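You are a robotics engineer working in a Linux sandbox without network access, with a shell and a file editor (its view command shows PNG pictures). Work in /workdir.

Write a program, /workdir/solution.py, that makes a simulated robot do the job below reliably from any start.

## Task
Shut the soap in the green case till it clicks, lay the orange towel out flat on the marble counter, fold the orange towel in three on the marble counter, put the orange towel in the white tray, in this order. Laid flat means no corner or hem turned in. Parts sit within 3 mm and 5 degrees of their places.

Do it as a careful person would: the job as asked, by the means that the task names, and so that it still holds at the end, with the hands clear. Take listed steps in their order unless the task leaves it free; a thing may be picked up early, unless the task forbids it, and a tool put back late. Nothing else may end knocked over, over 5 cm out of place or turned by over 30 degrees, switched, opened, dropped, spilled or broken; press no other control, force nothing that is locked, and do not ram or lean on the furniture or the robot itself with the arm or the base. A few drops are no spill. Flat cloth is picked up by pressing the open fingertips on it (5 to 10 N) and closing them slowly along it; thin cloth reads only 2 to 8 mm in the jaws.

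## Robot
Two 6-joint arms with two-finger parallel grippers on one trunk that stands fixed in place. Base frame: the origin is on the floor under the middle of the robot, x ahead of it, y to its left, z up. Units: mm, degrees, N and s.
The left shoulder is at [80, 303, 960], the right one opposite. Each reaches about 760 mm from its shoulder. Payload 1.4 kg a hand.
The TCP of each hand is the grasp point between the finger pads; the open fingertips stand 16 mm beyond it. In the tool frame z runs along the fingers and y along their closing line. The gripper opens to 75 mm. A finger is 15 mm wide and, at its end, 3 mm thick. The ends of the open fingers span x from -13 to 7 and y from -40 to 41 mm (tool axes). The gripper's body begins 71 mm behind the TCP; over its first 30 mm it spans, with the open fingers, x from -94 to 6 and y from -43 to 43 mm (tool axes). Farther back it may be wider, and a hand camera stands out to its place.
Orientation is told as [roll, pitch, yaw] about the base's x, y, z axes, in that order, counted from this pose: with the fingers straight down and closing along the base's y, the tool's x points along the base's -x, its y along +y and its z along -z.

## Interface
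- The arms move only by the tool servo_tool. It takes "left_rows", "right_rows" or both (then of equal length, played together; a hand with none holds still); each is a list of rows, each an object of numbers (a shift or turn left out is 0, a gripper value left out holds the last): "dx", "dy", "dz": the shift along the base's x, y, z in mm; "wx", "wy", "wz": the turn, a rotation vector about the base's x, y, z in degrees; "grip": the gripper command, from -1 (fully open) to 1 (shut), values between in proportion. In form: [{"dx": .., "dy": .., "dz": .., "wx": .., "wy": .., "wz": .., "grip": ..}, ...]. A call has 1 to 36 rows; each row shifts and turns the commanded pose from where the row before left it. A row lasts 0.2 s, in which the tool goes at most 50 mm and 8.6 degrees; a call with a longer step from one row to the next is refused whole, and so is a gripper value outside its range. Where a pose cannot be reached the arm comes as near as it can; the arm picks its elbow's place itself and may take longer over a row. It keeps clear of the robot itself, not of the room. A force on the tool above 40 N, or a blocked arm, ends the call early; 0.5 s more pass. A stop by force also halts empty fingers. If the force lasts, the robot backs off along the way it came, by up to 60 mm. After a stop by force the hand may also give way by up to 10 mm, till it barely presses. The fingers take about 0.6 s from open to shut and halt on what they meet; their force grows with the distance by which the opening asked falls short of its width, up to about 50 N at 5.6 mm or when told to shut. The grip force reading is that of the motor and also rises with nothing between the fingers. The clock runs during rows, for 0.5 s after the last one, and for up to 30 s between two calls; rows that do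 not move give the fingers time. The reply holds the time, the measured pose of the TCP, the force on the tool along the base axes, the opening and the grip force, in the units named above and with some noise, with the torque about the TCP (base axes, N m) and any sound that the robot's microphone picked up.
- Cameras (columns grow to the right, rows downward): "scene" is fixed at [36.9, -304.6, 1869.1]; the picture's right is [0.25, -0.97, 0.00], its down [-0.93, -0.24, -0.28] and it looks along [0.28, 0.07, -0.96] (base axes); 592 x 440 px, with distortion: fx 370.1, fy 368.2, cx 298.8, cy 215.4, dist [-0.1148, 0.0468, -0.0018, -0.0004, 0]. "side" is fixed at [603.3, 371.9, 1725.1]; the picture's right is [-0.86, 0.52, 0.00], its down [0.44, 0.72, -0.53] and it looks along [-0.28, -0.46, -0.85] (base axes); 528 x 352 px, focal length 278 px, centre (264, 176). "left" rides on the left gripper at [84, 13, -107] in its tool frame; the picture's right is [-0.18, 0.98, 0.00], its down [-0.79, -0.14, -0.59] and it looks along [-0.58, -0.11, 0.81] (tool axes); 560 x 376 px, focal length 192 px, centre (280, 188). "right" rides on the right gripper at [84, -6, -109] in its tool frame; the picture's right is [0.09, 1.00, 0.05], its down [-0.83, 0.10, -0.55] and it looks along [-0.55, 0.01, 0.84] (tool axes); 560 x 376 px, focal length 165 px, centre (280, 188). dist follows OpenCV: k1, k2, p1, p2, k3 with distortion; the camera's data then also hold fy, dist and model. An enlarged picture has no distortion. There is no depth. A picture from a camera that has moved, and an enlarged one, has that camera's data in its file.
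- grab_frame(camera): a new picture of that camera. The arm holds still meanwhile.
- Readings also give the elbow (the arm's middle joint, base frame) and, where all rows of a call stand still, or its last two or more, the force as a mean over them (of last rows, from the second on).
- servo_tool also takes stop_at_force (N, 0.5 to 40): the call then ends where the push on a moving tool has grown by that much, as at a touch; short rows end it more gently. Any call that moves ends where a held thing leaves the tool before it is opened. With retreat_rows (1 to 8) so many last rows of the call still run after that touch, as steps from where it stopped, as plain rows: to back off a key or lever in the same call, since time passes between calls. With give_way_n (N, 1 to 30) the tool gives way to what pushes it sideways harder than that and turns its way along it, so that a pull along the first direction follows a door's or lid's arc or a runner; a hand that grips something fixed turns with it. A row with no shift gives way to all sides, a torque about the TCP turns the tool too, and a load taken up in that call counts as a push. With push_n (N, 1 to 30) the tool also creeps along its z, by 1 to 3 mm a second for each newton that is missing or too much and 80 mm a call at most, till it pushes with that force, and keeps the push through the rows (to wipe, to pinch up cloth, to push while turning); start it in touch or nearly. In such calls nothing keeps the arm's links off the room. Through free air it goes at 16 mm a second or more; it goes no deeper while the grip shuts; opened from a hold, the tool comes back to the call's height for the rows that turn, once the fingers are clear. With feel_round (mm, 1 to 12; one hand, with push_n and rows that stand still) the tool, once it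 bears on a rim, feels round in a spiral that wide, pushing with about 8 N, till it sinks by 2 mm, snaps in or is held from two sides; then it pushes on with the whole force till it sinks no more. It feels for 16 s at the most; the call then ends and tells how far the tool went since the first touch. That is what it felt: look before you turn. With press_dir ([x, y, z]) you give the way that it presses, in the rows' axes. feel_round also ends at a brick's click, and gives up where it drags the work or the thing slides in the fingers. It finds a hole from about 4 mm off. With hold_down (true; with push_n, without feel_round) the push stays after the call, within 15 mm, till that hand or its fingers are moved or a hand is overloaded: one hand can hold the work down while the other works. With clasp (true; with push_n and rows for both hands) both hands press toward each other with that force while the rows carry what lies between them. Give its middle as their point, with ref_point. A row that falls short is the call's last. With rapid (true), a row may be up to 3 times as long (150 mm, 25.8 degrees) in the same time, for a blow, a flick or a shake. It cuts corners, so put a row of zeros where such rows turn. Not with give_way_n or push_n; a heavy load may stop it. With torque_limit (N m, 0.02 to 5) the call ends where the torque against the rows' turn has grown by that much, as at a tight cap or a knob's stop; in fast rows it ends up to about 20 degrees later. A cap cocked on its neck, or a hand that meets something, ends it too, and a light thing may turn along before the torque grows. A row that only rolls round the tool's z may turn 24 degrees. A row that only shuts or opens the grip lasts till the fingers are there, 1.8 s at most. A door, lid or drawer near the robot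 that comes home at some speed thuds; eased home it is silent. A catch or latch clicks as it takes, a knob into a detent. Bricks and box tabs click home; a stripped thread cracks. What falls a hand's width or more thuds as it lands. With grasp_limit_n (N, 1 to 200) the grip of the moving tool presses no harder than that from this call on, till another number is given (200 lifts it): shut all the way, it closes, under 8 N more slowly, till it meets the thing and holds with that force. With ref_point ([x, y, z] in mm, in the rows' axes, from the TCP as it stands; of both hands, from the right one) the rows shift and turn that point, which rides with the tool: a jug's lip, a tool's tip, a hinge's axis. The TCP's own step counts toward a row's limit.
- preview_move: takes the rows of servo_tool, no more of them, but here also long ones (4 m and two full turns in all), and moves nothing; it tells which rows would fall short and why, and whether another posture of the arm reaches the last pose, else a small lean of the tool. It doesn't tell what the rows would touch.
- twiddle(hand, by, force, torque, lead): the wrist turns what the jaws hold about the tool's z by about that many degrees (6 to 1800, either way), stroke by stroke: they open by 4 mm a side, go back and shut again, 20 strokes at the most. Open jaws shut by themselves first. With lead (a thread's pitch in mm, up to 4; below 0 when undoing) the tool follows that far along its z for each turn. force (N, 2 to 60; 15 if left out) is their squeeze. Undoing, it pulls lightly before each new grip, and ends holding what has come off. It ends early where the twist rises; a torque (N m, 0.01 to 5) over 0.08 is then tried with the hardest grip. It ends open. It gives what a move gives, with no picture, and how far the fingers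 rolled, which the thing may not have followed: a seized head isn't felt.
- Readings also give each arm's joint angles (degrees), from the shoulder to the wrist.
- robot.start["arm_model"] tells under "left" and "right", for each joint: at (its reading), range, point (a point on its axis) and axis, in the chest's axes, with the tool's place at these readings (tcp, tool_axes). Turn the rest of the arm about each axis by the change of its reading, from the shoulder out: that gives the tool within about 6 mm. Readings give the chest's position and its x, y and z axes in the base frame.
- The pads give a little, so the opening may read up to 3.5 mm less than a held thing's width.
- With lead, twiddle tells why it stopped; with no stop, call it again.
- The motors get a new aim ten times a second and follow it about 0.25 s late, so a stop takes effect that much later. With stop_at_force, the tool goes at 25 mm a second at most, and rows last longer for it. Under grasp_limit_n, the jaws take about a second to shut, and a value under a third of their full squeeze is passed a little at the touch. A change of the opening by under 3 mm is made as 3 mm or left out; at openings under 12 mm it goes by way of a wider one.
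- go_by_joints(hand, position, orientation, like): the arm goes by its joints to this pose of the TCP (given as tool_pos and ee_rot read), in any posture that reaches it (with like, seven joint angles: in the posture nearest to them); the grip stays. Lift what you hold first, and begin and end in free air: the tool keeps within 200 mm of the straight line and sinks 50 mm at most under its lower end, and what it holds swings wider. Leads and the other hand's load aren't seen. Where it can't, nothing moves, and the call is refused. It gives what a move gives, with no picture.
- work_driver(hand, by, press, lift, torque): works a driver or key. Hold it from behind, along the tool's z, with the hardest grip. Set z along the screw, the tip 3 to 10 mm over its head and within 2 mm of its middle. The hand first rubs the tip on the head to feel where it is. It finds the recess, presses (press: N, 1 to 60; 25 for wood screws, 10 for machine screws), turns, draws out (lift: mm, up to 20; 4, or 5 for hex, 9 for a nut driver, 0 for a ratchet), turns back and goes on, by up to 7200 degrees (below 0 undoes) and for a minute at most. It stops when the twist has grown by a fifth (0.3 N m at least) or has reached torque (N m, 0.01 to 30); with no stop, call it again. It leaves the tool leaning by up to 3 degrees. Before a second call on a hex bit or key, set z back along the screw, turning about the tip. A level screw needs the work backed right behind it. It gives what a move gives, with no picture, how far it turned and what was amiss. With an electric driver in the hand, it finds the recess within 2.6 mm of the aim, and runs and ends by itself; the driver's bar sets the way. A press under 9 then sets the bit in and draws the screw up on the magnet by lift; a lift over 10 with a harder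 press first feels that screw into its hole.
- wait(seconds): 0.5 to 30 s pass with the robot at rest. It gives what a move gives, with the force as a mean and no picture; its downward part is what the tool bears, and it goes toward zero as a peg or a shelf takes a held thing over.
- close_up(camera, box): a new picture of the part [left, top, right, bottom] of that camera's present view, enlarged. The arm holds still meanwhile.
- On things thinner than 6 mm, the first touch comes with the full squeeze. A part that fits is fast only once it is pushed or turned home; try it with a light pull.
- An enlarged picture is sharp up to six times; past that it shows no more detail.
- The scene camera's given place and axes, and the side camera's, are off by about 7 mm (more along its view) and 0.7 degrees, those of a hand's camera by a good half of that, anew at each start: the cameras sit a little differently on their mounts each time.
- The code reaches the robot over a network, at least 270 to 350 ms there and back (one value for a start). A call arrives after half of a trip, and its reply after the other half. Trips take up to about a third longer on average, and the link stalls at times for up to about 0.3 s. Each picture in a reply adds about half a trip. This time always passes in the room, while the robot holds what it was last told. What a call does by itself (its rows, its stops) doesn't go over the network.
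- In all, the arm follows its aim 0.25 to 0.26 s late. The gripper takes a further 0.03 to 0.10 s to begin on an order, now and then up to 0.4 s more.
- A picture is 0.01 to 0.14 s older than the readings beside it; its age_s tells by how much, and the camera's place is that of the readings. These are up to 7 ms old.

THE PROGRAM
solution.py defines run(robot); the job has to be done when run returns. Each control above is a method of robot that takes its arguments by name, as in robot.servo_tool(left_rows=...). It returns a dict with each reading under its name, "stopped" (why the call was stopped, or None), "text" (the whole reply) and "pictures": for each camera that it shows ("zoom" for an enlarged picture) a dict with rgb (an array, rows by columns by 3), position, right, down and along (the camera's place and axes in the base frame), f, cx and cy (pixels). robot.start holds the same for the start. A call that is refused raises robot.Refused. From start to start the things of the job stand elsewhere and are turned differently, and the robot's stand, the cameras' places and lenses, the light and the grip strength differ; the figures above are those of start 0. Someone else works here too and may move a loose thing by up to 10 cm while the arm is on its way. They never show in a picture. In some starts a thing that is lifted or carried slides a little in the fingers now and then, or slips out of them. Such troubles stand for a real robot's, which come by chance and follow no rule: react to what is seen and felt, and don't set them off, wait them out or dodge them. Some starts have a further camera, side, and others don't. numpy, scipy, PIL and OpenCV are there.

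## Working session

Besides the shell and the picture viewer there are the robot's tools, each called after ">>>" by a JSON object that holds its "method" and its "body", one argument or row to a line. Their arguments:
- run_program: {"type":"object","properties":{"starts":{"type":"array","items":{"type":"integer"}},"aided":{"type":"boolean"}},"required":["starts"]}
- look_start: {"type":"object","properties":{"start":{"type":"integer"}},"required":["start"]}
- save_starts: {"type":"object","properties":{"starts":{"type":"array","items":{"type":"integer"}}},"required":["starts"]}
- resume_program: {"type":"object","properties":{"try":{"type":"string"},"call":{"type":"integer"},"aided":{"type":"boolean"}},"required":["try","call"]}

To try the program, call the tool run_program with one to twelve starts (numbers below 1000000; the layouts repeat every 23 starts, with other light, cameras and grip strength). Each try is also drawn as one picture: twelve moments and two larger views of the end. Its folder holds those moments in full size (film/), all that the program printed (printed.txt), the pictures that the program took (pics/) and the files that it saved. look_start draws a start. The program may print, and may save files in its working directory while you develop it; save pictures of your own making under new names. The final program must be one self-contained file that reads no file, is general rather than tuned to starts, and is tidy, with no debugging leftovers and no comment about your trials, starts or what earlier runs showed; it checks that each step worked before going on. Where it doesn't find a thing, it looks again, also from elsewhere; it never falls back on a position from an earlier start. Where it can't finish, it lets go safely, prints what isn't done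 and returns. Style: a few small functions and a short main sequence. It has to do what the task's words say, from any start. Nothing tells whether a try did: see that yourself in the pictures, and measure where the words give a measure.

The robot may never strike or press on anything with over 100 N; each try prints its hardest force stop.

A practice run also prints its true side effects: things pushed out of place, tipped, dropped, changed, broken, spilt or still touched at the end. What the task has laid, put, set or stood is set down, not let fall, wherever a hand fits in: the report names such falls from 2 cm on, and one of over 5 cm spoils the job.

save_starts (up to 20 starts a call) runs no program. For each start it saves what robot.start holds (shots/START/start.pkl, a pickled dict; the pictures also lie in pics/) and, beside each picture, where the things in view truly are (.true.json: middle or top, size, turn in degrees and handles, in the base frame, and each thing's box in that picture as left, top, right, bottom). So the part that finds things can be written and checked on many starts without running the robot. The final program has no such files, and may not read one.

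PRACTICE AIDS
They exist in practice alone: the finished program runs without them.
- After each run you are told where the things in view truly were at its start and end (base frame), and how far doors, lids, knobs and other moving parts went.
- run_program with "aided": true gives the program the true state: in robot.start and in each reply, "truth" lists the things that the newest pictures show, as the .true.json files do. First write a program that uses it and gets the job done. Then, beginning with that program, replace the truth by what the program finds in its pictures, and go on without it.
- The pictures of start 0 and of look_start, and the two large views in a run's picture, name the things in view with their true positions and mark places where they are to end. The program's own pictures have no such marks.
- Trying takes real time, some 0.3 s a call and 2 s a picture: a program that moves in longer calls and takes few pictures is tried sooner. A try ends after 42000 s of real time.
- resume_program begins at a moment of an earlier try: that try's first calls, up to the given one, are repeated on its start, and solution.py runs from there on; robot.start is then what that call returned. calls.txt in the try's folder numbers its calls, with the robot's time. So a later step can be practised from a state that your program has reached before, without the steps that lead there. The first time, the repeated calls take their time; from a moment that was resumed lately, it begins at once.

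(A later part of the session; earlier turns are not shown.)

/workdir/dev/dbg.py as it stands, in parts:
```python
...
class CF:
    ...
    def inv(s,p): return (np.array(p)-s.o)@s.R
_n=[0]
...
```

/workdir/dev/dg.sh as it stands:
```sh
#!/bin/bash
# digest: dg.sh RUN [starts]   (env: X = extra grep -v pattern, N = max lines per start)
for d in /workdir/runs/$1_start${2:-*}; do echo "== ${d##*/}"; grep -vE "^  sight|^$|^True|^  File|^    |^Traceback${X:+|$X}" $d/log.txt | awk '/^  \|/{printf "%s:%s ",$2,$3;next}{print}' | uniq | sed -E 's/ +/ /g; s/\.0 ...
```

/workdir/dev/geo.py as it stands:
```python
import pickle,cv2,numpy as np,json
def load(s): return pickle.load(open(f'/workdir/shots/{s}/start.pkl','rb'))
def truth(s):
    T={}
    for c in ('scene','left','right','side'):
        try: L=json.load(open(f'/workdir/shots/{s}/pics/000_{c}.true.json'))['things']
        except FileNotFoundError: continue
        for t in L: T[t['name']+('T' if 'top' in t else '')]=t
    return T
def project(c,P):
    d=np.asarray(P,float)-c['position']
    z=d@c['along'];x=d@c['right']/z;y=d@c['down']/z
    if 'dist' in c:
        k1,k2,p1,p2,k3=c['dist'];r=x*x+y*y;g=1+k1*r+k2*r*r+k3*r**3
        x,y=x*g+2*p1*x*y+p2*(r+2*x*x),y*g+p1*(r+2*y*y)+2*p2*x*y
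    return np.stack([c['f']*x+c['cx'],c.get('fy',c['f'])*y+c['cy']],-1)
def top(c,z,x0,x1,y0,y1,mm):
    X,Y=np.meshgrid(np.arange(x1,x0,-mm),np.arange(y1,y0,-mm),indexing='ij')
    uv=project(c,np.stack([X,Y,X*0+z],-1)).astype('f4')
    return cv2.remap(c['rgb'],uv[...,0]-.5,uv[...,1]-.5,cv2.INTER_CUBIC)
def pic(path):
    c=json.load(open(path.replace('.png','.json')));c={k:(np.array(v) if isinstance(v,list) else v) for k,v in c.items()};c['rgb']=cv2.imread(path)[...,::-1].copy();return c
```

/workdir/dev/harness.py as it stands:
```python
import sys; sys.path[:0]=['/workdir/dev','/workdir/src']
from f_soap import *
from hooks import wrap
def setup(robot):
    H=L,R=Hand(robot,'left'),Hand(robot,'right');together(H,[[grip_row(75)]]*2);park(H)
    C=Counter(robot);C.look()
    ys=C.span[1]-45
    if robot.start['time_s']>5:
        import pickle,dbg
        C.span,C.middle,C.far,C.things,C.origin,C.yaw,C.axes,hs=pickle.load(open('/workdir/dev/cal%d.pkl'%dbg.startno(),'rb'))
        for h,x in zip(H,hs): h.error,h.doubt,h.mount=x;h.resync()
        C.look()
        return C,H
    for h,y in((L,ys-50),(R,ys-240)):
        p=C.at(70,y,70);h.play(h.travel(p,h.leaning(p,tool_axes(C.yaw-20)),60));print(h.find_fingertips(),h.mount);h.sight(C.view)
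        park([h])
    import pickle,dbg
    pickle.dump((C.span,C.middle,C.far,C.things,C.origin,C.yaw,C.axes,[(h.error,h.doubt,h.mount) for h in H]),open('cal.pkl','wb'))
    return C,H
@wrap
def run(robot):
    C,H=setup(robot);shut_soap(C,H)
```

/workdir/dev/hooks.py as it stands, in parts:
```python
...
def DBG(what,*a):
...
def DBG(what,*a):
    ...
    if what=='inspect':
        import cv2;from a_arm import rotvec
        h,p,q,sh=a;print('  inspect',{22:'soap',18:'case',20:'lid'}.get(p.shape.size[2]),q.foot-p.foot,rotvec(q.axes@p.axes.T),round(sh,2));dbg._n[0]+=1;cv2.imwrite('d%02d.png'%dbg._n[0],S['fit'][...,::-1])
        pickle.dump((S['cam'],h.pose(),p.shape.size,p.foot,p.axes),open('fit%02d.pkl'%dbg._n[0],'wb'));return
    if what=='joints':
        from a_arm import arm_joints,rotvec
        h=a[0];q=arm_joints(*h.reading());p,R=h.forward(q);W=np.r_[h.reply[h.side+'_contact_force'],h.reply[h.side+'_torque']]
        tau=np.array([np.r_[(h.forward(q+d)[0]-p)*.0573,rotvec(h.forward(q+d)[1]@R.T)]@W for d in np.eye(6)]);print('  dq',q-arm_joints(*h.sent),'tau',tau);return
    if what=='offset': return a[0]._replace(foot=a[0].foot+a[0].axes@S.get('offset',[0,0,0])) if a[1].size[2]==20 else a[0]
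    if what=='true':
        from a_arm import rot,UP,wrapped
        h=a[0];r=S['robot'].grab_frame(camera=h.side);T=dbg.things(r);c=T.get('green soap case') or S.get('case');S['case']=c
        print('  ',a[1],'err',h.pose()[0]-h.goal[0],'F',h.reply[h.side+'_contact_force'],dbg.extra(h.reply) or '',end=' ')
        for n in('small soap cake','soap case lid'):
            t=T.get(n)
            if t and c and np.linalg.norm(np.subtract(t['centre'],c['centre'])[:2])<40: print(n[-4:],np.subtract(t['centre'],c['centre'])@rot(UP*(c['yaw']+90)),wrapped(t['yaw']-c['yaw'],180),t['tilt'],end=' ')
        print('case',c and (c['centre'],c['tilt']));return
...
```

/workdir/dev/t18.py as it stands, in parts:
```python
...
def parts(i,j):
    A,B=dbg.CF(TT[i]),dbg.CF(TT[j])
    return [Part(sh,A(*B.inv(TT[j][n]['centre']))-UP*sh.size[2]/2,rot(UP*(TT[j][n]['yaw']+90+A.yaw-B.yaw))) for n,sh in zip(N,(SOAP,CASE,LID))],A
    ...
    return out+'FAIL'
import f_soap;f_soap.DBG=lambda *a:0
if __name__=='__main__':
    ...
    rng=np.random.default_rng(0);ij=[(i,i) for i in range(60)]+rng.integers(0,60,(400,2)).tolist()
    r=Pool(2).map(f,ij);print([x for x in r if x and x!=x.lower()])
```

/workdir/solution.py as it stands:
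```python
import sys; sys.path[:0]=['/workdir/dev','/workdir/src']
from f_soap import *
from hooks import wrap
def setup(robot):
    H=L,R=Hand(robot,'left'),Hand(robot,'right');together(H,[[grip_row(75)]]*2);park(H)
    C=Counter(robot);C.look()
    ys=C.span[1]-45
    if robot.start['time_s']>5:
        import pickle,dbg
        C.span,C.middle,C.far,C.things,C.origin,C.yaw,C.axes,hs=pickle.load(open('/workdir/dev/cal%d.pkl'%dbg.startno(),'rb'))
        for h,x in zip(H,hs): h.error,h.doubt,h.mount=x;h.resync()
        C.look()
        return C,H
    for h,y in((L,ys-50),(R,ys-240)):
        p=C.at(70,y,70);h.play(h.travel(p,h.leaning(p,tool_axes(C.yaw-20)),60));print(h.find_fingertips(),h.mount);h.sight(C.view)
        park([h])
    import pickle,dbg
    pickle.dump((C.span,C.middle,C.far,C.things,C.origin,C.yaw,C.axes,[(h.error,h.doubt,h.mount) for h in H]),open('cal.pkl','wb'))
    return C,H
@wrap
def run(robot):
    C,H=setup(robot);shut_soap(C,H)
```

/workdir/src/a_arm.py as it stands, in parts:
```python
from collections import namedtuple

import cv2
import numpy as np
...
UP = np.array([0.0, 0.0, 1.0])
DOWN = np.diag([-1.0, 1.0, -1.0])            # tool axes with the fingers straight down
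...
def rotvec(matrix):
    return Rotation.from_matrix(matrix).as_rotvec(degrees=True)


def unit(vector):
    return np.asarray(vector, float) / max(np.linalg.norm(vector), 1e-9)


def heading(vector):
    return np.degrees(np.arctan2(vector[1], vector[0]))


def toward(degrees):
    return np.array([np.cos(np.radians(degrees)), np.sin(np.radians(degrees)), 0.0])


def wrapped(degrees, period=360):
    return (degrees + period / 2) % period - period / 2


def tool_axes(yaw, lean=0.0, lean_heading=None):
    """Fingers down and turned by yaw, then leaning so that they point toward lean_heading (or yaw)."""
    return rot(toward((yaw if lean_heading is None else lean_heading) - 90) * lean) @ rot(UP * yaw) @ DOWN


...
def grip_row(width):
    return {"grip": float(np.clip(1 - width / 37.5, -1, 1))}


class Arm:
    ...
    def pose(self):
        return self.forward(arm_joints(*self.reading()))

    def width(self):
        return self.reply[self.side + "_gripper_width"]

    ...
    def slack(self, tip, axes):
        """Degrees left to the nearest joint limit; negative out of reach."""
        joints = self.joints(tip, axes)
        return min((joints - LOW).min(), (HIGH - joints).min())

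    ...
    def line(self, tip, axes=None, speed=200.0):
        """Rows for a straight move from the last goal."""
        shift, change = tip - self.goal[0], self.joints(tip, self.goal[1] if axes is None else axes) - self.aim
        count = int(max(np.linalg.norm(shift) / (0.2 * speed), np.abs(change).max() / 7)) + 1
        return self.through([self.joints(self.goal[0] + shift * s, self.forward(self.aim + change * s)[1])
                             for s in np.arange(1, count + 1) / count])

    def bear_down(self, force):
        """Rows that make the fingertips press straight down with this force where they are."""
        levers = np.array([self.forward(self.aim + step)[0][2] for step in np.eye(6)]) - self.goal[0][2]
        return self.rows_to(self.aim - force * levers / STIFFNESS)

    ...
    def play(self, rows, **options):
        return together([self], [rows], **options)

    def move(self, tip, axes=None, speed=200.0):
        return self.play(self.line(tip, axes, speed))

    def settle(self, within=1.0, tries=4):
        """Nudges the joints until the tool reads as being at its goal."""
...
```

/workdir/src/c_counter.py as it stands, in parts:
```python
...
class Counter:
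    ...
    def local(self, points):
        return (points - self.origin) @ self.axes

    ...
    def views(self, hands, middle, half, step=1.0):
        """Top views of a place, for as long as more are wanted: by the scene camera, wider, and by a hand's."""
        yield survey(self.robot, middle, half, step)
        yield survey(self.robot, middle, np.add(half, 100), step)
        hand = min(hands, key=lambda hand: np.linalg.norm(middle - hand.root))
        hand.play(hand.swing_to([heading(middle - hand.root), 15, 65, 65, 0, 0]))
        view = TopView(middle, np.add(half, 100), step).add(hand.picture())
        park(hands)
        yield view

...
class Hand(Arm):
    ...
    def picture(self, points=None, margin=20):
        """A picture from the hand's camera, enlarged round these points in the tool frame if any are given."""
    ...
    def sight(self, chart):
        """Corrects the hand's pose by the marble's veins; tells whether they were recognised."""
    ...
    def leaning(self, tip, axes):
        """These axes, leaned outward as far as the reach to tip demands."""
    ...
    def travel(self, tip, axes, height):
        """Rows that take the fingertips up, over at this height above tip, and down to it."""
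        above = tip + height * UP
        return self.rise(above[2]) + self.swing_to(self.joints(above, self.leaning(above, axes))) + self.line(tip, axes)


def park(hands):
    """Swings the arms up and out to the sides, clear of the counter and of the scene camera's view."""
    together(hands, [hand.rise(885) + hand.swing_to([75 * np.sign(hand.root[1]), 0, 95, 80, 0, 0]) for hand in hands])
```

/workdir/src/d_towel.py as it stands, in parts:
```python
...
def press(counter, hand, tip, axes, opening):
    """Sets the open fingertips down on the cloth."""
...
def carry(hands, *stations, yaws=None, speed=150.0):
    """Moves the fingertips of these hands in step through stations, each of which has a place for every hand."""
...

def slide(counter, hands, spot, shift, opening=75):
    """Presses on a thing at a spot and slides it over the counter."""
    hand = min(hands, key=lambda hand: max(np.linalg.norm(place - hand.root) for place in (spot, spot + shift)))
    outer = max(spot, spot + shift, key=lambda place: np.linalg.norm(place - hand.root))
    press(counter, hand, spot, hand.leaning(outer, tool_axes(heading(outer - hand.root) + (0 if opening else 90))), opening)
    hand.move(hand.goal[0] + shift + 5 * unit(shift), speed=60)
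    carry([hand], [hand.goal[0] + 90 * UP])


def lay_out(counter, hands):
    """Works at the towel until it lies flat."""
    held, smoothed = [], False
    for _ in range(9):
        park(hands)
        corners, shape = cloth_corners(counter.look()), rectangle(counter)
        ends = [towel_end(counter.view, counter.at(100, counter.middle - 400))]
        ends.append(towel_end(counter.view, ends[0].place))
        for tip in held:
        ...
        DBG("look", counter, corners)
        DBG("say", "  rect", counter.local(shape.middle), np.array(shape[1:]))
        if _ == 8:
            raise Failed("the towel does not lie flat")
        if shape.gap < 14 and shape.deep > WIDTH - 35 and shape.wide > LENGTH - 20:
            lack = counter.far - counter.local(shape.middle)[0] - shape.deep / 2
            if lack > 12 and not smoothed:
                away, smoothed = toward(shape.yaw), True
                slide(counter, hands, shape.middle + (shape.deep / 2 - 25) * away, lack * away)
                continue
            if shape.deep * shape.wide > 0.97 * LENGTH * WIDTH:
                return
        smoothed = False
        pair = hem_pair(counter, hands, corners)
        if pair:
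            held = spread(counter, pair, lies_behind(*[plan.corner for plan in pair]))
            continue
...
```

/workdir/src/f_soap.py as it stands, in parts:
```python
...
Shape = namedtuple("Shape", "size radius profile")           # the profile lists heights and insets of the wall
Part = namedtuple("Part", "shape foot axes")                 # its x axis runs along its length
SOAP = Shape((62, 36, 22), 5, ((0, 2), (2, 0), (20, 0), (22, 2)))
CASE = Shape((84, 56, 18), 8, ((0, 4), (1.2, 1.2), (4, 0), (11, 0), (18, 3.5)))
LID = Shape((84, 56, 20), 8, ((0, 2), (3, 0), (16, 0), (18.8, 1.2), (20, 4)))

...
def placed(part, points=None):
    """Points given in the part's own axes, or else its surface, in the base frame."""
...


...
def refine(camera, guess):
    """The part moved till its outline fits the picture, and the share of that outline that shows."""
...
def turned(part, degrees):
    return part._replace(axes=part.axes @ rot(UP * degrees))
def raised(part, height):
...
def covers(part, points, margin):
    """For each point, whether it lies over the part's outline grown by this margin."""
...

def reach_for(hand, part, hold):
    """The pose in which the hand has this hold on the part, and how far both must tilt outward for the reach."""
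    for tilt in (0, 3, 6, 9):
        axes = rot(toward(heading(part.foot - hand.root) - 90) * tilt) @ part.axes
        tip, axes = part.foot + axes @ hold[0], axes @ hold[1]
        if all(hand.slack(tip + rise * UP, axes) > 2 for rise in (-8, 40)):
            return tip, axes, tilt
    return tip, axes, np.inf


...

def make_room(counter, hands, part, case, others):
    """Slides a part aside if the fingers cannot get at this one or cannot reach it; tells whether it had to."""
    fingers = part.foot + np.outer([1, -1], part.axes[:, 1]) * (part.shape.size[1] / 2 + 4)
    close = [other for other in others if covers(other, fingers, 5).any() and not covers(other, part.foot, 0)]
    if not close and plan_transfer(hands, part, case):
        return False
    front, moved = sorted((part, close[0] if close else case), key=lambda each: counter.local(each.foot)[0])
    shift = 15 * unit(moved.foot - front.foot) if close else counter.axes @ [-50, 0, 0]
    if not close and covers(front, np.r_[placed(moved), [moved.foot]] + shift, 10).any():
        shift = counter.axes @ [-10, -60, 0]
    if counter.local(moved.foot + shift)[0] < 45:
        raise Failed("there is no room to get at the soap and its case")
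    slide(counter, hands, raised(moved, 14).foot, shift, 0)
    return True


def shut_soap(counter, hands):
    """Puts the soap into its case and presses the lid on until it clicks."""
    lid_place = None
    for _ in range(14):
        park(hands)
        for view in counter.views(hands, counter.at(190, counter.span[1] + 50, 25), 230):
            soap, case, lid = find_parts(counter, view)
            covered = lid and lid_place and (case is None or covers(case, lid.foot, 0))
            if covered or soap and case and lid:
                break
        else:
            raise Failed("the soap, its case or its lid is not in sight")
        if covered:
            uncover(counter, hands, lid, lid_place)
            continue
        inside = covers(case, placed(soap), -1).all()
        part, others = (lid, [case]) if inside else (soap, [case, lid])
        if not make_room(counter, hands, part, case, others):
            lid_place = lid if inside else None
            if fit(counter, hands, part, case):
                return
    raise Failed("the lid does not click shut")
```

View /workdir/start0/pics/000_scene.png

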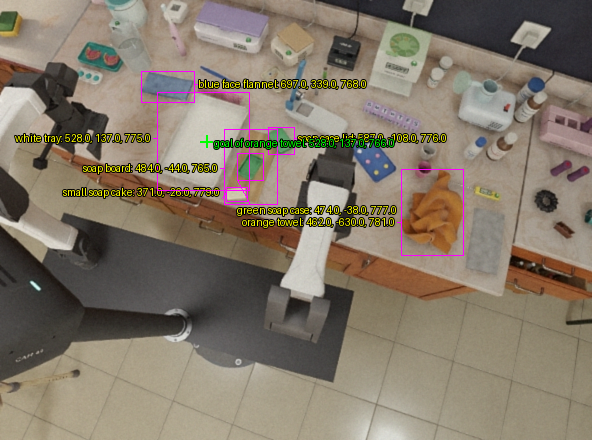

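```bash
cd /workdir && python3 -c "
import json
for t in json.load(open('shots/22/pics/000_scene.true.json')) if isinstance(json.load(open('shots/22/pics/000_scene.true.json')),list) else json.load(open('shots/22/pics/000_scene.true.json'))['things']:
    print({k:v for k,v in t.items() if k not in('box',)})
" | cut -c1-330; ls runs/041_start22 | head -50 | tr '\n' ' '; N=40 dev/dg.sh 038 20
```

```text
{'name': 'green soap case', 'centre': [554.0, 258.0, 786.0], 'size': [56.0, 84.0, 18.0], 'yaw': -15.0, 'tilt': 0, 'foot_top_z': [777.0, 795.0]}
{'name': 'small soap cake', 'centre': [458.0, 219.0, 788.0], 'size': [36.0, 62.0, 22.0], 'yaw': 10.0, 'tilt': 0, 'foot_top_z': [777.0, 799.0]}
{'name': 'soap case lid', 'centre': [633.0, 237.0, 787.0], 'size': [56.0, 84.0, 20.0], 'yaw': -172.0, 'tilt': 0, 'foot_top_z': [777.0, 797.0]}
{'name': 'orange towel', 'centre': [494.0, -276.0, 791.0], 'corners': [[422.0, -197.0, 782.0], [386.0, -339.0, 775.0], [614.0, -323.0, 784.0], [617.0, -274.0, 787.0]], 'top_z': 827.0, 'own_corners': [[464.0, -183.0, 774.0], [573.0, -285.0, 774.0], [614.0, -290.0, 813.0], [386.0, -339.0, 775.0]], 'lies_open': 0.32}
{'name': 'marble counter', 'top': [550.0, 270.0, 771.0], 'size': [1320.0, 314.0], 'yaw': -96.0}
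{'name': 'white tray', 'top': [578.0, 439.0, 775.0], 'size': [296.0, 196.0], 'yaw': -10.0}
{'name': 'white tray', 'centre': [578.0, 439.0, 784.0], 'size': [305.0, 205.0, 25.0], 'yaw': -10.0, 'tilt': 0, 'foot_top_z': [771.0, 796.0]}
{'name': 'tablet counting tray', 'centre': [652.0, -124.0, 776.0], 'size': [150.0, 90.0, 10.0], 'yaw': -65.0, 'tilt': 0, 'foot_top_z': [771.0, 781.0]}
{'name': 'soap board', 'centre': [553.0, 255.0, 774.0], 'size': [240.0, 110.0, 6.0], 'yaw': -9.0, 'tilt': 0, 'foot_top_z': [771.0, 777.0]}
cal.pkl calls.txt d01.png d02.png d03.png d04.png d05.png d06.png d07.png d08.png d09.png d10.png d11.png d12.png d13.png d14.png d15.png d16.png d17.png d18.png d19.png d20.png d21.png d22.png d23.png d24.png d25.png d26.png d27.png d28.png d29.png d30.png d31.png d32.png d33.png d34.png d35.png d36.png d37.png d38.png d39.png d40.png d41.png d42.png d43.png d44.png d45.png d46.png d47.png d48.png == 038_start20
 part 0.044 0.00 0.026
 part 0.054 1.00 0.042
 part 0.049 1.00 0.007
left [0 0 14.7] [0 -10 0.]
 inspect soap [0.7 -2.7 -3.5] [1.7 1.5 1.4] 0.99
w 35.6
 inspect case [1.9 0.9 -1.1] [-0.5 0.1 -1.3] 1
 inspect soap [1.7 -3.6 2.7] [1.1 -0 -0.1] 0.94
 20 err [-0 -0.4 -0.3] F [1.5 -1.9 -2.9] cake [-0.6 1.3 32 ] -1 2 case ([362 72 779] 0)
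 7 err [-0.7 -0.4 0.6] F [0 -0.2 -3.7] cake [0 0 19.] 0 2 case ([362 72 779] 0)
 down err [2 -0.9 3 ] F [0.9 0 3.5] cake [-1.7 -1.5 16 ] 0 2 case ([362 72 779] 0)
 free err [1.9 -2.3 1.6] F [-0.2 -0.5 -2.2] cake [-1.3 -0.6 6 ] 1 0 case ([362 71 779] 0)
 part 0.037 0.25 0.106
 part 0.049 1.00 0.007
 part 0.018 0.25 0.112
left [0 0 8.7] [0 -10 0.]
 inspect lid [2.3 11.2 -2.1] [-2.1 0.8 -1.3] 0.93
w 55.7
 inspect case [-1.2 -0.3 -2.1] [-0.7 0.2 -1.1] 1
 inspect lid [0.1 -1 -2.7] [-0.8 -0.7 -0.9] 0.88
 20 err [-0.5 0.7 -0.4] F [2.5 -2 -2.9] cake [-1.3 -0.6 6 ] 1 0 lid [0.4 0.9 34 ] 0 3 case ([362 71 779] 0)
 7 err [-0.8 -0.5 -0.2] F [4 -2.4 -2.5] cake [-1.3 -0.6 6 ] 1 0 lid [-0.9 0.4 21 ] 0 3 case ([362 71 779] 0)
 down err [1.2 -2.3 6.1] F [0.2 -1.3 7.5] cake [-1.3 -0.6 6 ] 0 0 lid [0 0 15.] 0 3 case ([363 70 779] 0)
 free err [-0.2 -2 -2 ] F [0.5 0.5 -4.1] cake [-1.3 -0.6 6 ] 0 0 lid [0 0 14.] -1 0 case ([363 70 779] 0)
 8 err [-1 -2 5.9] F [1.2 0.3 9.5] cake [-1.3 -0.6 6 ] -1 0 lid [0 0 14.] 0 0 case ([364 70 779] 0)
 18 err [-0.1 -2.1 3.5] F [-1.9 0.4 17.4] {'heard': 'snap'} cake [-1.3 -0.6 6 ] -1 0 lid [0 0 13.] 0 0 case ([365 69 779] 0)
 30 err [1.3 -3.1 1.4] F [-4.8 3.3 29.1] cake [-1.3 -0.6 6 ] -1 0 lid [0 0 13.] 0 0 case ([367 68 779] 0)
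 end err [-6.9 4.3 -55.6] F [2.2 -1.8 -4.2] cake [-1.3 -0.5 6 ] 0 0 lid [0 0 13.] 0 0 case ([361 73 779] 0)
 part 0.021 0.00 0.041
 part 0.051 1.00 0.006
 part 0.001 0.03 0.012
```

```bash
cd /workdir && python3 - <<'E'
import re
p='src/f_soap.py';s=open(p).read()
s=s.replace('CASE = Shape((84, 56, 18), 8, ((0, 4), (1.2, 1.2), (4, 0), (11, 0), (18, 3.5)))','CASE = Shape((84, 56, 18), 8.1, ((0, 3.4), (1.5, 1), (5, 0), (10.3, 0), (18, 3.9)))')
s=s.replace('LID = Shape((84, 56, 20), 8, ((0, 2), (3, 0), (16, 0), (18.8, 1.2), (20, 4)))','LID = Shape((84, 56, 20), 7.2, ((0, 0.9), (3.4, 0), (15.6, 0), (18.7, 1.4), (20, 4.8)))')
a=s.index('def reach_for');b=s.index('def make_room')
s=s[:a]+'''def reach_for(hand, part, hold, margin=1):
    """The pose in which the hand has this hold on the part, and how far both must tilt outward for the reach."""
    for tilt in range(0, 16, 3):
        axes = rot(toward(heading(part.foot - hand.root) - 90) * tilt) @ part.axes
        tip, axes = part.foot + axes @ hold[0], axes @ hold[1]
        if all(hand.slack(tip + rise * UP, axes) > margin for rise in (-8, 55)):
            break
    return tip, axes, tilt


def plan_transfer(hands, part, place):
    """A hand and a hold with which it reaches both, and the two turned end for end to suit it; or None."""
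    options = []
    for hand in hands:
        for lean in range(-15, 31, 5):
            hold = UP * ((15 if part.shape is SOAP else 8) + abs(lean) / 15), tool_axes(0, lean)
            tilts, turns = zip(*[min((reach_for(hand, turned(end, turn), hold, 3)[2], turn) for turn in (0, 180))
                                 for end in (part, place)])
            if tilts[0] <= 6 and tilts[1] == 0:
                options.append((tilts[0] + abs(lean - 5) / 5, hand, hold, turned(part, turns[0]), turned(place, turns[1])))
    best = min(options, key=lambda option: option[0], default=None)
    DBG("say", "plan", best and (best[0], best[1].side, rotvec(best[2][1] @ DOWN)[1].round()))
    return best and best[1:]


def inspect(hand, part):
    """The part as the hand's camera shows it, or None if it is not about there."""
    tip, axes = hand.pose()
    camera = hand.picture((placed(part) - tip) @ axes, 30)
    found, share = refine(camera, part)
    DBG("inspect", hand, part, found, share)
    return found if share > 0.55 and found.axes[:, 2] @ part.axes[:, 2] > 0.9 else None


def hover(hand, part, hold, height):
    """Brings the hand so far above its hold on the part."""
    tip, axes, _ = reach_for(hand, part, hold)
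    return hand.move(tip + height * UP, axes, 80)


def take(counter, hand, hold, part):
    """Grips the part across its width and lifts it; returns where it lay, or None if that did not work."""
    width, (tip, axes, _) = part.shape.size[1], reach_for(hand, part, hold)
    hand.play([grip_row(75)] + hand.travel(tip + 50 * UP, axes, 70))
    hand.sight(counter.view)
    part = inspect(hand, part)
    if part is None:
        return None
    part = part._replace(axes=rot(UP * heading(part.axes[:, 0])))
    hand.play([grip_row(width + 14)])
    for height in (20, 0):
        hover(hand, part, hold, height)
        hand.settle(1.8, 2)
    hand.play([grip_row(0)], grasp_limit_n=25)
    DBG("shut", hand)
    return part if abs(hand.width() - width) < 4 and hover(hand, part, hold, 55) else None


def compare(counter, hand, hold, shape, case):
    """Looks at the case from beside it and at the part in the hand; returns the case and the true hold, or None."""
    tip, axes, _ = reach_for(hand, raised(case, 13), hold)
    tip = tip + 45 * UP + 15 * case.axes[:, 0] - 80 * case.axes[:, 1] * np.sign(case.axes[:, 1] @ (tip - hand.root))
    if not hand.move(tip, hand.leaning(tip, axes), 100):
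        return None
    hand.sight(counter.view)
    tip, axes = hand.pose()
    case, held = inspect(hand, case), inspect(hand, Part(shape, tip - axes @ hold[1].T @ hold[0], axes @ hold[1].T))
    return case and held and (case, ((tip - held.foot) @ held.axes, held.axes.T @ axes))


def lower(hand, hold, place, beyond):
    """Lowers the part in the hand to a place and on by so much; tells whether it has got down to that place."""
    for height in (42, 18, 8):
        if not hover(hand, place, hold, height):
            return False
        hand.settle(0.4 + height / 10)
    DBG("true", hand, height)
    DBG("near", hand, place)
    lowered = hover(hand, place, hold, -beyond)
    DBG("true", hand, "down")
    return lowered and hand.pose()[0][2] - hand.goal[0][2] < beyond + (2.5 if beyond else 5)


def release(hand, opening):
    """Opens the fingers and draws them up."""
    hand.play([grip_row(opening)] + hand.line(hand.goal[0] + 8 * UP, speed=30) + [grip_row(opening + 15)]
              + hand.line(hand.goal[0] + 40 * UP, speed=100))
    DBG("true", hand, "free")


def press_home(hand, case):
    """Presses on the middle of the lid, harder and harder, until it clicks."""
    top = raised(case, 32).foot
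    hand.play([grip_row(20)] + hand.line(top + 15 * UP, speed=80) + hand.line(top, speed=40))
    for force in (6, 12, 18, 24, 30):
        if "snap" in hand.heard or not hand.play(hand.bear_down(force) + [{}]):
            break
    DBG("true", hand, force)
    hand.play(hand.bear_down(0) + [{}] + hand.line(top + 50 * UP, speed=100))
    DBG("true", hand, "end")
    return "snap" in hand.heard


def fit(counter, hands, part, case):
    """Puts the soap into the case, or the lid onto it; tells whether the case has clicked shut."""
    hand, hold, part, case = plan_transfer(hands, part, case)
    shape, width, hand.heard = part.shape, part.shape.size[1], ""
    part = take(counter, hand, hold, part)
    for offset in (0, 0, 2.5, -2.5):
        found = part and hand.width() > 30 and compare(counter, hand, hold, shape, case)
        if not found:
            break
        case, hold = found
        place = case._replace(foot=placed(case, np.array([offset, 0, 25 - hold[0][2] if shape is SOAP else 13])))
        if lower(hand, hold, place, 0 if shape is SOAP else 6):
            release(hand, width + (4 if shape is SOAP else 14))
            return shape is LID and press_home(hand, case)
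        hover(hand, place, hold, 42)
    if part and hand.width() > 30 and hover(hand, part, hold, 55):
        hover(hand, part, hold, 0)
    release(hand, width + 14)
    return False


def uncover(counter, hands, lid, place):
    """Takes a lid that has not clicked off the case again."""
    plan = plan_transfer(hands, raised(lid, 14), place)
    if plan:
        hand, hold, lid, place = plan
        if take(counter, hand, hold, lid) and hover(hand, place, hold, 55):
            hover(hand, place, hold, 0)
        release(hand, 70)


'''+s[b:]
open(p,'w').write(s)
p='dev/hooks.py';s=open(p).read()
s=s.replace("    if what=='offset':","""    if what=='near':
        import cv2;from f_soap import placed,raised,CASE
        h,p=a;tip,ax=h.pose();c=raised(p,-13);cam=h.picture((placed(c)-tip)@ax,30);dbg._n[0]+=1;cv2.imwrite('d%02d.png'%dbg._n[0],cam['rgb'][...,::-1])
        pickle.dump((cam,h.pose(),c.shape.size,c.foot,c.axes),open('near%02d.pkl'%dbg._n[0],'wb'));return
    if what=='offset':""")
open(p,'w').write(s)
p='dev/t18.py';s=open(p).read()
s=s.replace("print([x for x in r if x and x!=x.lower()])","print(K(x.split(' ')[0] for x in r if x));print([(i,x) for i,x in enumerate(r[:60]) if x and x[0]!=' '])")
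open(p,'w').write(s)
E
time python3 dev/t18.py
```

```text
Counter({'': 358, 'rrn': 15, 'n': 11, 'r': 9, 'rnn': 8, 'rrnn': 8, 'rrnnN': 6, 'rn': 5, 'nrnnNFAIL': 5, 'rr': 4, 'rrnnNn': 4, 'rnnN': 3, 'rnnn': 3, 'nrrrnnN': 2, 'nr': 2, 'rrnnNnN': 2, 'rrnnnNFAIL': 2, 'rrrnnN': 2, 'nrrnnN': 2, 'rrnnrNn': 1, 'nrrr': 1, 'nn': 1, 'rrnnn': 1, 'rrnnnN': 1, 'nrnn': 1, 'nrrrnnNnNFAIL': 1, 'rrr': 1, 'nrnnN': 1})
[(15, 'nrrrnnN 0 0'), (18, 'rn 1 0'), (22, 'rr 1 0'), (25, 'rrn 0 0'), (26, 'rrnnrNn 0 0'), (27, 'rrnnNn 1 0'), (29, 'nr 1 0'), (38, 'nrrr 1 0'), (40, 'rnnN 0 0'), (41, 'rnn 1 0'), (45, 'rrnnNnN 0 0'), (48, 'rrnn 0 0'), (58, 'rrn 1 0')]
real	0m15.874s
user	0m28.302s
sys	0m0.149s
```

```bash
cd /workdir && cat > dev/t22.py <<'E'
from t18 import *
for i in range(60):
    try: P,A=parts(i,i)
    except KeyError: continue
    if i>22 and i not in (25,26,27,29,38,40,41,45,48,58): continue
    o=f'{i:2d} rob {A.inv(np.zeros(3))[:2].astype(int)} '
    for p in P:
        h=min(H,key=lambda h:np.linalg.norm(p.foot-h.root));d=(p.foot-h.root)[:2]
        o+='| %4d %4d %3d  %s r%d a%3d '%(*A.inv(p.foot)[:2],wrapped(heading(p.axes[:,0])-A.yaw,180),h.side[0],np.linalg.norm(d),wrapped(heading(p.axes[:,0])-heading(d),180))
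    print(o,'' if plan_transfer(H,P[2],P[1]) else 'X', '' if plan_transfer(H,P[0],P[1]) else 'S')
E
cd dev && python3 t22.py
```

```text
 0 rob [-495    0] | -123    0 -64  r r414 a 70 |  -19   -4 -10  r r489 a-46 |   97  -66  50  r r560 a 26   
 1 rob [-417 -102] | -105  -66 -13  l r337 a 36 |  -11  -41 -89  l r389 a-52 |  104  -85 -39  l r510 a -6   
 2 rob [-429 -241] |  -88  -25  75  l r276 a-88 |   -9  -36  67  l r355 a 81 |   78  -55  80  l r445 a-85   
 3 rob [-391   26] |  -66   -9 -88  r r386 a 48 |   -1  -49  51  r r412 a 17 |  128    0  24  l r548 a 60   
 4 rob [-435  -16] |  -82   -3 -41  l r382 a  5 |   33  -27  82  l r484 a-59 |  107  -46  77  l r554 a-67   
 5 rob [-477 -160] | -110   13 -32  l r342 a-10 |  -19   -7 -82  l r434 a-61 |   75   -1 -72  l r523 a-56   
 6 rob [-538 -195] |  -91  -71  86  l r409 a-69 |  -19  -65  77  l r474 a-81 |  105   -2  34  l r577 a 44   
 7 rob [-456 -168] | -107  -48 -35  l r350 a -3 |  -17  -17  87  l r417 a-71 |   62  -62  86  l r508 a-71   
 8 rob [-495 -159] | -113  -71  13  l r349 a 48 |   -3  -15 -81  l r421 a-60 |   77  -61 -83  l r513 a-60   
 9 rob [-432  -75] |  -91  -32 -79  l r357 a-34 |  -11  -55   2  l r431 a 41 |   71   -4 -88  l r473 a-60   
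10 rob [-440 -401] |  -89  -81  33  l r256 a 26 |  -11  -55 -73  l r336 a-82 |   94  -36 -79  l r444 a-88   
11 rob [-387 -157] | -100  -69  72  l r323 a-66 |  -24   -4  -7  l r351 a 18 |   91  -40  25  l r472 a 48   
12 rob [-514 -130] | -102  -72  42  l r397 a 78 |   -1  -18 -74  l r458 a-50 |   85  -10  74  l r537 a-87   
13 rob [-430 -207] | -110  -32 -10  l r267 a 16 |  -31  -19  79  l r335 a-82 |   67  -43  79  l r437 a-83   
14 rob [-465 -167] | -109  -15   6  l r299 a 33 |    9    0 -85  l r402 a-66 |  109  -66   8  l r520 a 29   
15 rob [-584  -74] | -115   -9  64  l r462 a-85 |   -9  -46  65  l r572 a-86 |  123   -1 -86  l r675 a-66  X S
16 rob [-393 -143] |  -90  -19  86  l r285 a-56 |  -21   -8  79  l r337 a-72 |  126  -31 -74  l r480 a-51   
17 rob [-439 -235] |  -93  -55  86  l r289 a-70 |  -20    5  85  l r342 a-85 |   61  -87 -40  l r444 a-20   
18 rob [-489 -252] | -123  -51  68  l r337 a 85 |   14   -4  -3  l r462 a  3 |  119  -33  81  l r571 a 89  X 
19 rob [-448 -110] |  -95    3  56  l r322 a 89 |  -80  -92  22  l r394 a 66 |  102  -47 -57  l r518 a-30   
20 rob [-385 -141] |  -85  -85 -59  l r359 a-15 |  -28  -44 -65  l r378 a-31 |   92  -52  67  l r488 a-86   
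21 rob [-423 -602] |  -92  -24  67  l r385 a 20 |  -11  -47 -88  l r430 a 55 |   87  -28 -10  l r523 a-41   
22 rob [-518 -326] |  -86  -60 -74  l r406 a-68 |    5  -11  81  l r495 a 79 |   85  -24 -76  l r576 a-75  X 
25 rob [-529 -241] |  -88  -25  75  l r374 a 87 |   -9  -36  67  l r453 a 78 |   78  -54  80  l r543 a-88  X 
26 rob [-590 -174] |  -66  -10 -88  l r467 a-71 |   -1  -50  51  l r542 a 69 |  128    0  24  l r654 a 34  X S
27 rob [-534  -15] |  -82   -2 -41  l r456 a -3 |   34  -26  82  l r566 a-65 |  108  -45  77  l r639 a-72  X S
29 rob [-538  -44] |  -91  -71  86  r r487 a 51 |  -19  -64  77  l r544 a-66 |  105   -2  34  l r621 a 58  X 
38 rob [-535  -25] | -116  -10  64  l r449 a-76 |   -9  -46  65  r r552 a 34 |  121   -2 -86  l r647 a-60  X 
40 rob [-640 -136] |  -93  -55  86  l r512 a-69 |  -20    4  85  l r560 a-79 |   59  -88 -40  l r666 a-18  X S
41 rob [-539 -302] | -124  -51  68  l r374 a 75 |   13   -3  -3  l r508 a -2 |  119  -33  81  l r616 a 84  X 
45 rob [-568 -126] |  -87  -60 -74  l r512 a-46 |    4  -11  81  l r577 a-79 |   85  -24 -76  l r658 a-58  X S
48 rob [-579 -191] |  -88  -25  75  l r435 a-87 |   -9  -36  67  l r514 a 82 |   78  -54  80  l r603 a-84  X 
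58 rob [-564 -179] | -102  -71  42  l r414 a 68 |   -2  -17 -74  l r488 a-58 |   84   -9  74  l r571 a 86  X 
```

```bash
cd /workdir && python3 - <<'E'
p='src/f_soap.py';s=open(p).read()
a=s.index('def plan_transfer');b=s.index('def inspect')
s=s[:a]+'''def plan_transfer(hands, part, place):
    """A hand and a hold with which it reaches both, and the two turned end for end to suit it; or None."""
    options = []
    for hand, lean, across in product(hands, range(-15, 31, 5), (0, 90) if part.shape is SOAP else (0,)):
        hold = UP * ((15 if part.shape is SOAP else 8) + abs(lean) / 15), tool_axes(across, lean)
        tilts, turns = zip(*[min((reach_for(hand, turned(end, turn), hold, 3)[2], turn) for turn in (0, 180))
                             for end in (part, place)])
        if tilts[0] <= 6 and tilts[1] == 0:
            flaw = tilts[0] + abs(lean - 5) / 5 + across / 20
            options.append((flaw, hand, hold, turned(part, turns[0]), turned(place, turns[1])))
    best = min(options, key=lambda option: option[0], default=None)
    DBG("say", "plan", best and (best[0], best[1].side, rotvec(best[2][1] @ DOWN).round()))
    return best and best[1:]


def girth(part, hold):
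    """The part's width between the fingers."""
    return np.abs(hold[1][:, 1]).round() @ part.shape.size


'''+s[b:]
s=s.replace("width, (tip, axes, _) = part.shape.size[1], reach_for","width, (tip, axes, _) = girth(part, hold), reach_for")
s=s.replace("part.shape, part.shape.size[1], \"\"","part.shape, girth(part, hold), \"\"")
s=s.replace("tip = tip + 45 * UP + 15 * case.axes[:, 0] - 80 * case.axes[:, 1] * np.sign(case.axes[:, 1] @ (tip - hand.root))",
"tip = tip + 45 * UP + 15 * np.cross(axes[:, 1], UP) - 85 * axes[:, 1] * np.sign(axes[:, 1] @ (tip - hand.root))")
a=s.index('def make_room');b=s.index('def shut_soap')
s=s[:a]+'''def make_room(counter, hands, part, case, others):
    """Slides a part if the fingers cannot get at this one or cannot reach it; tells whether it had to."""
    plan, hand = plan_transfer(hands, part, case), nearest(hands, part.foot, case.foot)
    if plan:
        fingers = placed(part, np.outer([1, -1], plan[1][1][:, 1]) * (girth(part, plan[1]) / 2 + 4))
        others = [other for other in others if covers(other, fingers, 5).any() and not covers(other, part.foot, 0)]
        if not others:
            return False
    front, moved = sorted((part, others[0]), key=lambda each: counter.local(each.foot)[0])
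    depth, gap = counter.local(front.foot)[0], (moved.foot - front.foot) @ counter.axes[:, 0]
    if plan:
        slide(counter, hand, raised(moved, 14).foot, 15 * unit(moved.foot - front.foot), 26)
        return True
    moved, way = (front, depth - 65) if depth > 90 and gap < 150 else (moved, max(gap - 105, 0))
    turn = np.clip(wrapped(heading(moved.foot - hand.root) - heading(moved.axes[:, 0]), 180), -50, 50)
    slide(counter, hand, raised(moved, 14).foot, -way * counter.axes[:, 0], 26, turn)
    return True


'''+s[b:]
open(p,'w').write(s)
p='src/d_towel.py';s=open(p).read()
a=s.index('def slide');b=s.index('def lay_out')
s=s[:a]+'''def slide(counter, hand, spot, shift, opening=75, turn=0.0):
    """Presses on a thing at a spot and slides it over the counter, turning it on the way."""
    yaw = heading(spot - hand.root) - turn / 3
    for lean in range(5, 66, 5):
        poses = (spot, tool_axes(yaw, lean)), (spot + shift + 5 * unit(shift) - 2 * UP, tool_axes(yaw + turn, lean))
        if all(hand.slack(tip + rise * UP, axes) > 5 for tip, axes in poses for rise in (-10, 60)):
            break
    press(counter, hand, *poses[0], opening)
    hand.move(*poses[1], speed=50)
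    DBG("true", hand, "slid")
    carry([hand], [hand.goal[0] + 90 * UP])


'''+s[b:]
s=s.replace('''                slide(counter, hands, shape.middle + (shape.deep / 2 - 25) * away, lack * away)''','''                spot = shape.middle + (shape.deep / 2 - 25) * away
                slide(counter, nearest(hands, spot), spot, lack * away)''')
open(p,'w').write(s)
p='src/c_counter.py';s=open(p).read()
s=s.replace('''def park(hands):''','''def nearest(hands, *places):
    return min(hands, key=lambda hand: max(np.linalg.norm(place - hand.root) for place in places))


def park(hands):''').replace("hand = min(hands, key=lambda hand: np.linalg.norm(middle - hand.root))","hand = nearest(hands, middle)")
open(p,'w').write(s)
p='src/a_arm.py';s=open(p).read()
s=s.replace("from collections import namedtuple\n","from collections import namedtuple\nfrom itertools import product\n")
open(p,'w').write(s)
p='dev/t18.py';s=open(p).read()
a=s.index("    out=''");b=s.index("import f_soap;")
s=s[:a]+'''    out='';P={SOAP:s,CASE:c,LID:l}
    class C: axes=A.R;local=staticmethod(lambda p:A.inv(p)+[157,0,0])
    def sl(C,h,spot,shift,o,turn=0):
        nonlocal out
        m=min(P.values(),key=lambda p:np.linalg.norm(p.foot-spot));P[m.shape]=turned(m._replace(foot=m.foot+shift),turn*.8);out+={22:'s',18:'c',20:'l'}[m.shape.size[2]]+('!' if turn==0 else '')
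    f_soap.slide=sl
    for k in range(6):
        if not make_room(C,H,P[SOAP],P[CASE],[P[CASE],P[LID]]): break
    out+='/';del P[SOAP]
    for k in range(6):
        if not make_room(C,H,P[LID],P[CASE],[P[CASE]]): break
    return out
'''+s[b:].replace("x[0]!=' '","x!='/'")
open(p,'w').write(s)
E
time python3 dev/t18.py
```

```text
Counter({'/': 358, '/cl': 93, '/l': 5, '/cll': 3, 'cc/cl': 1})
[(15, '/cl'), (18, '/cl'), (22, '/cl'), (25, '/cl'), (26, '/cl'), (27, '/cl'), (29, '/cl'), (38, '/cl'), (40, '/cl'), (41, '/cl'), (45, '/cl'), (48, '/cl'), (58, '/cl')]
real	0m24.954s
user	0m47.750s
sys	0m0.117s
```

```bash
cd /workdir && cp dev/harness.py solution.py
```

```text
(no output)
```

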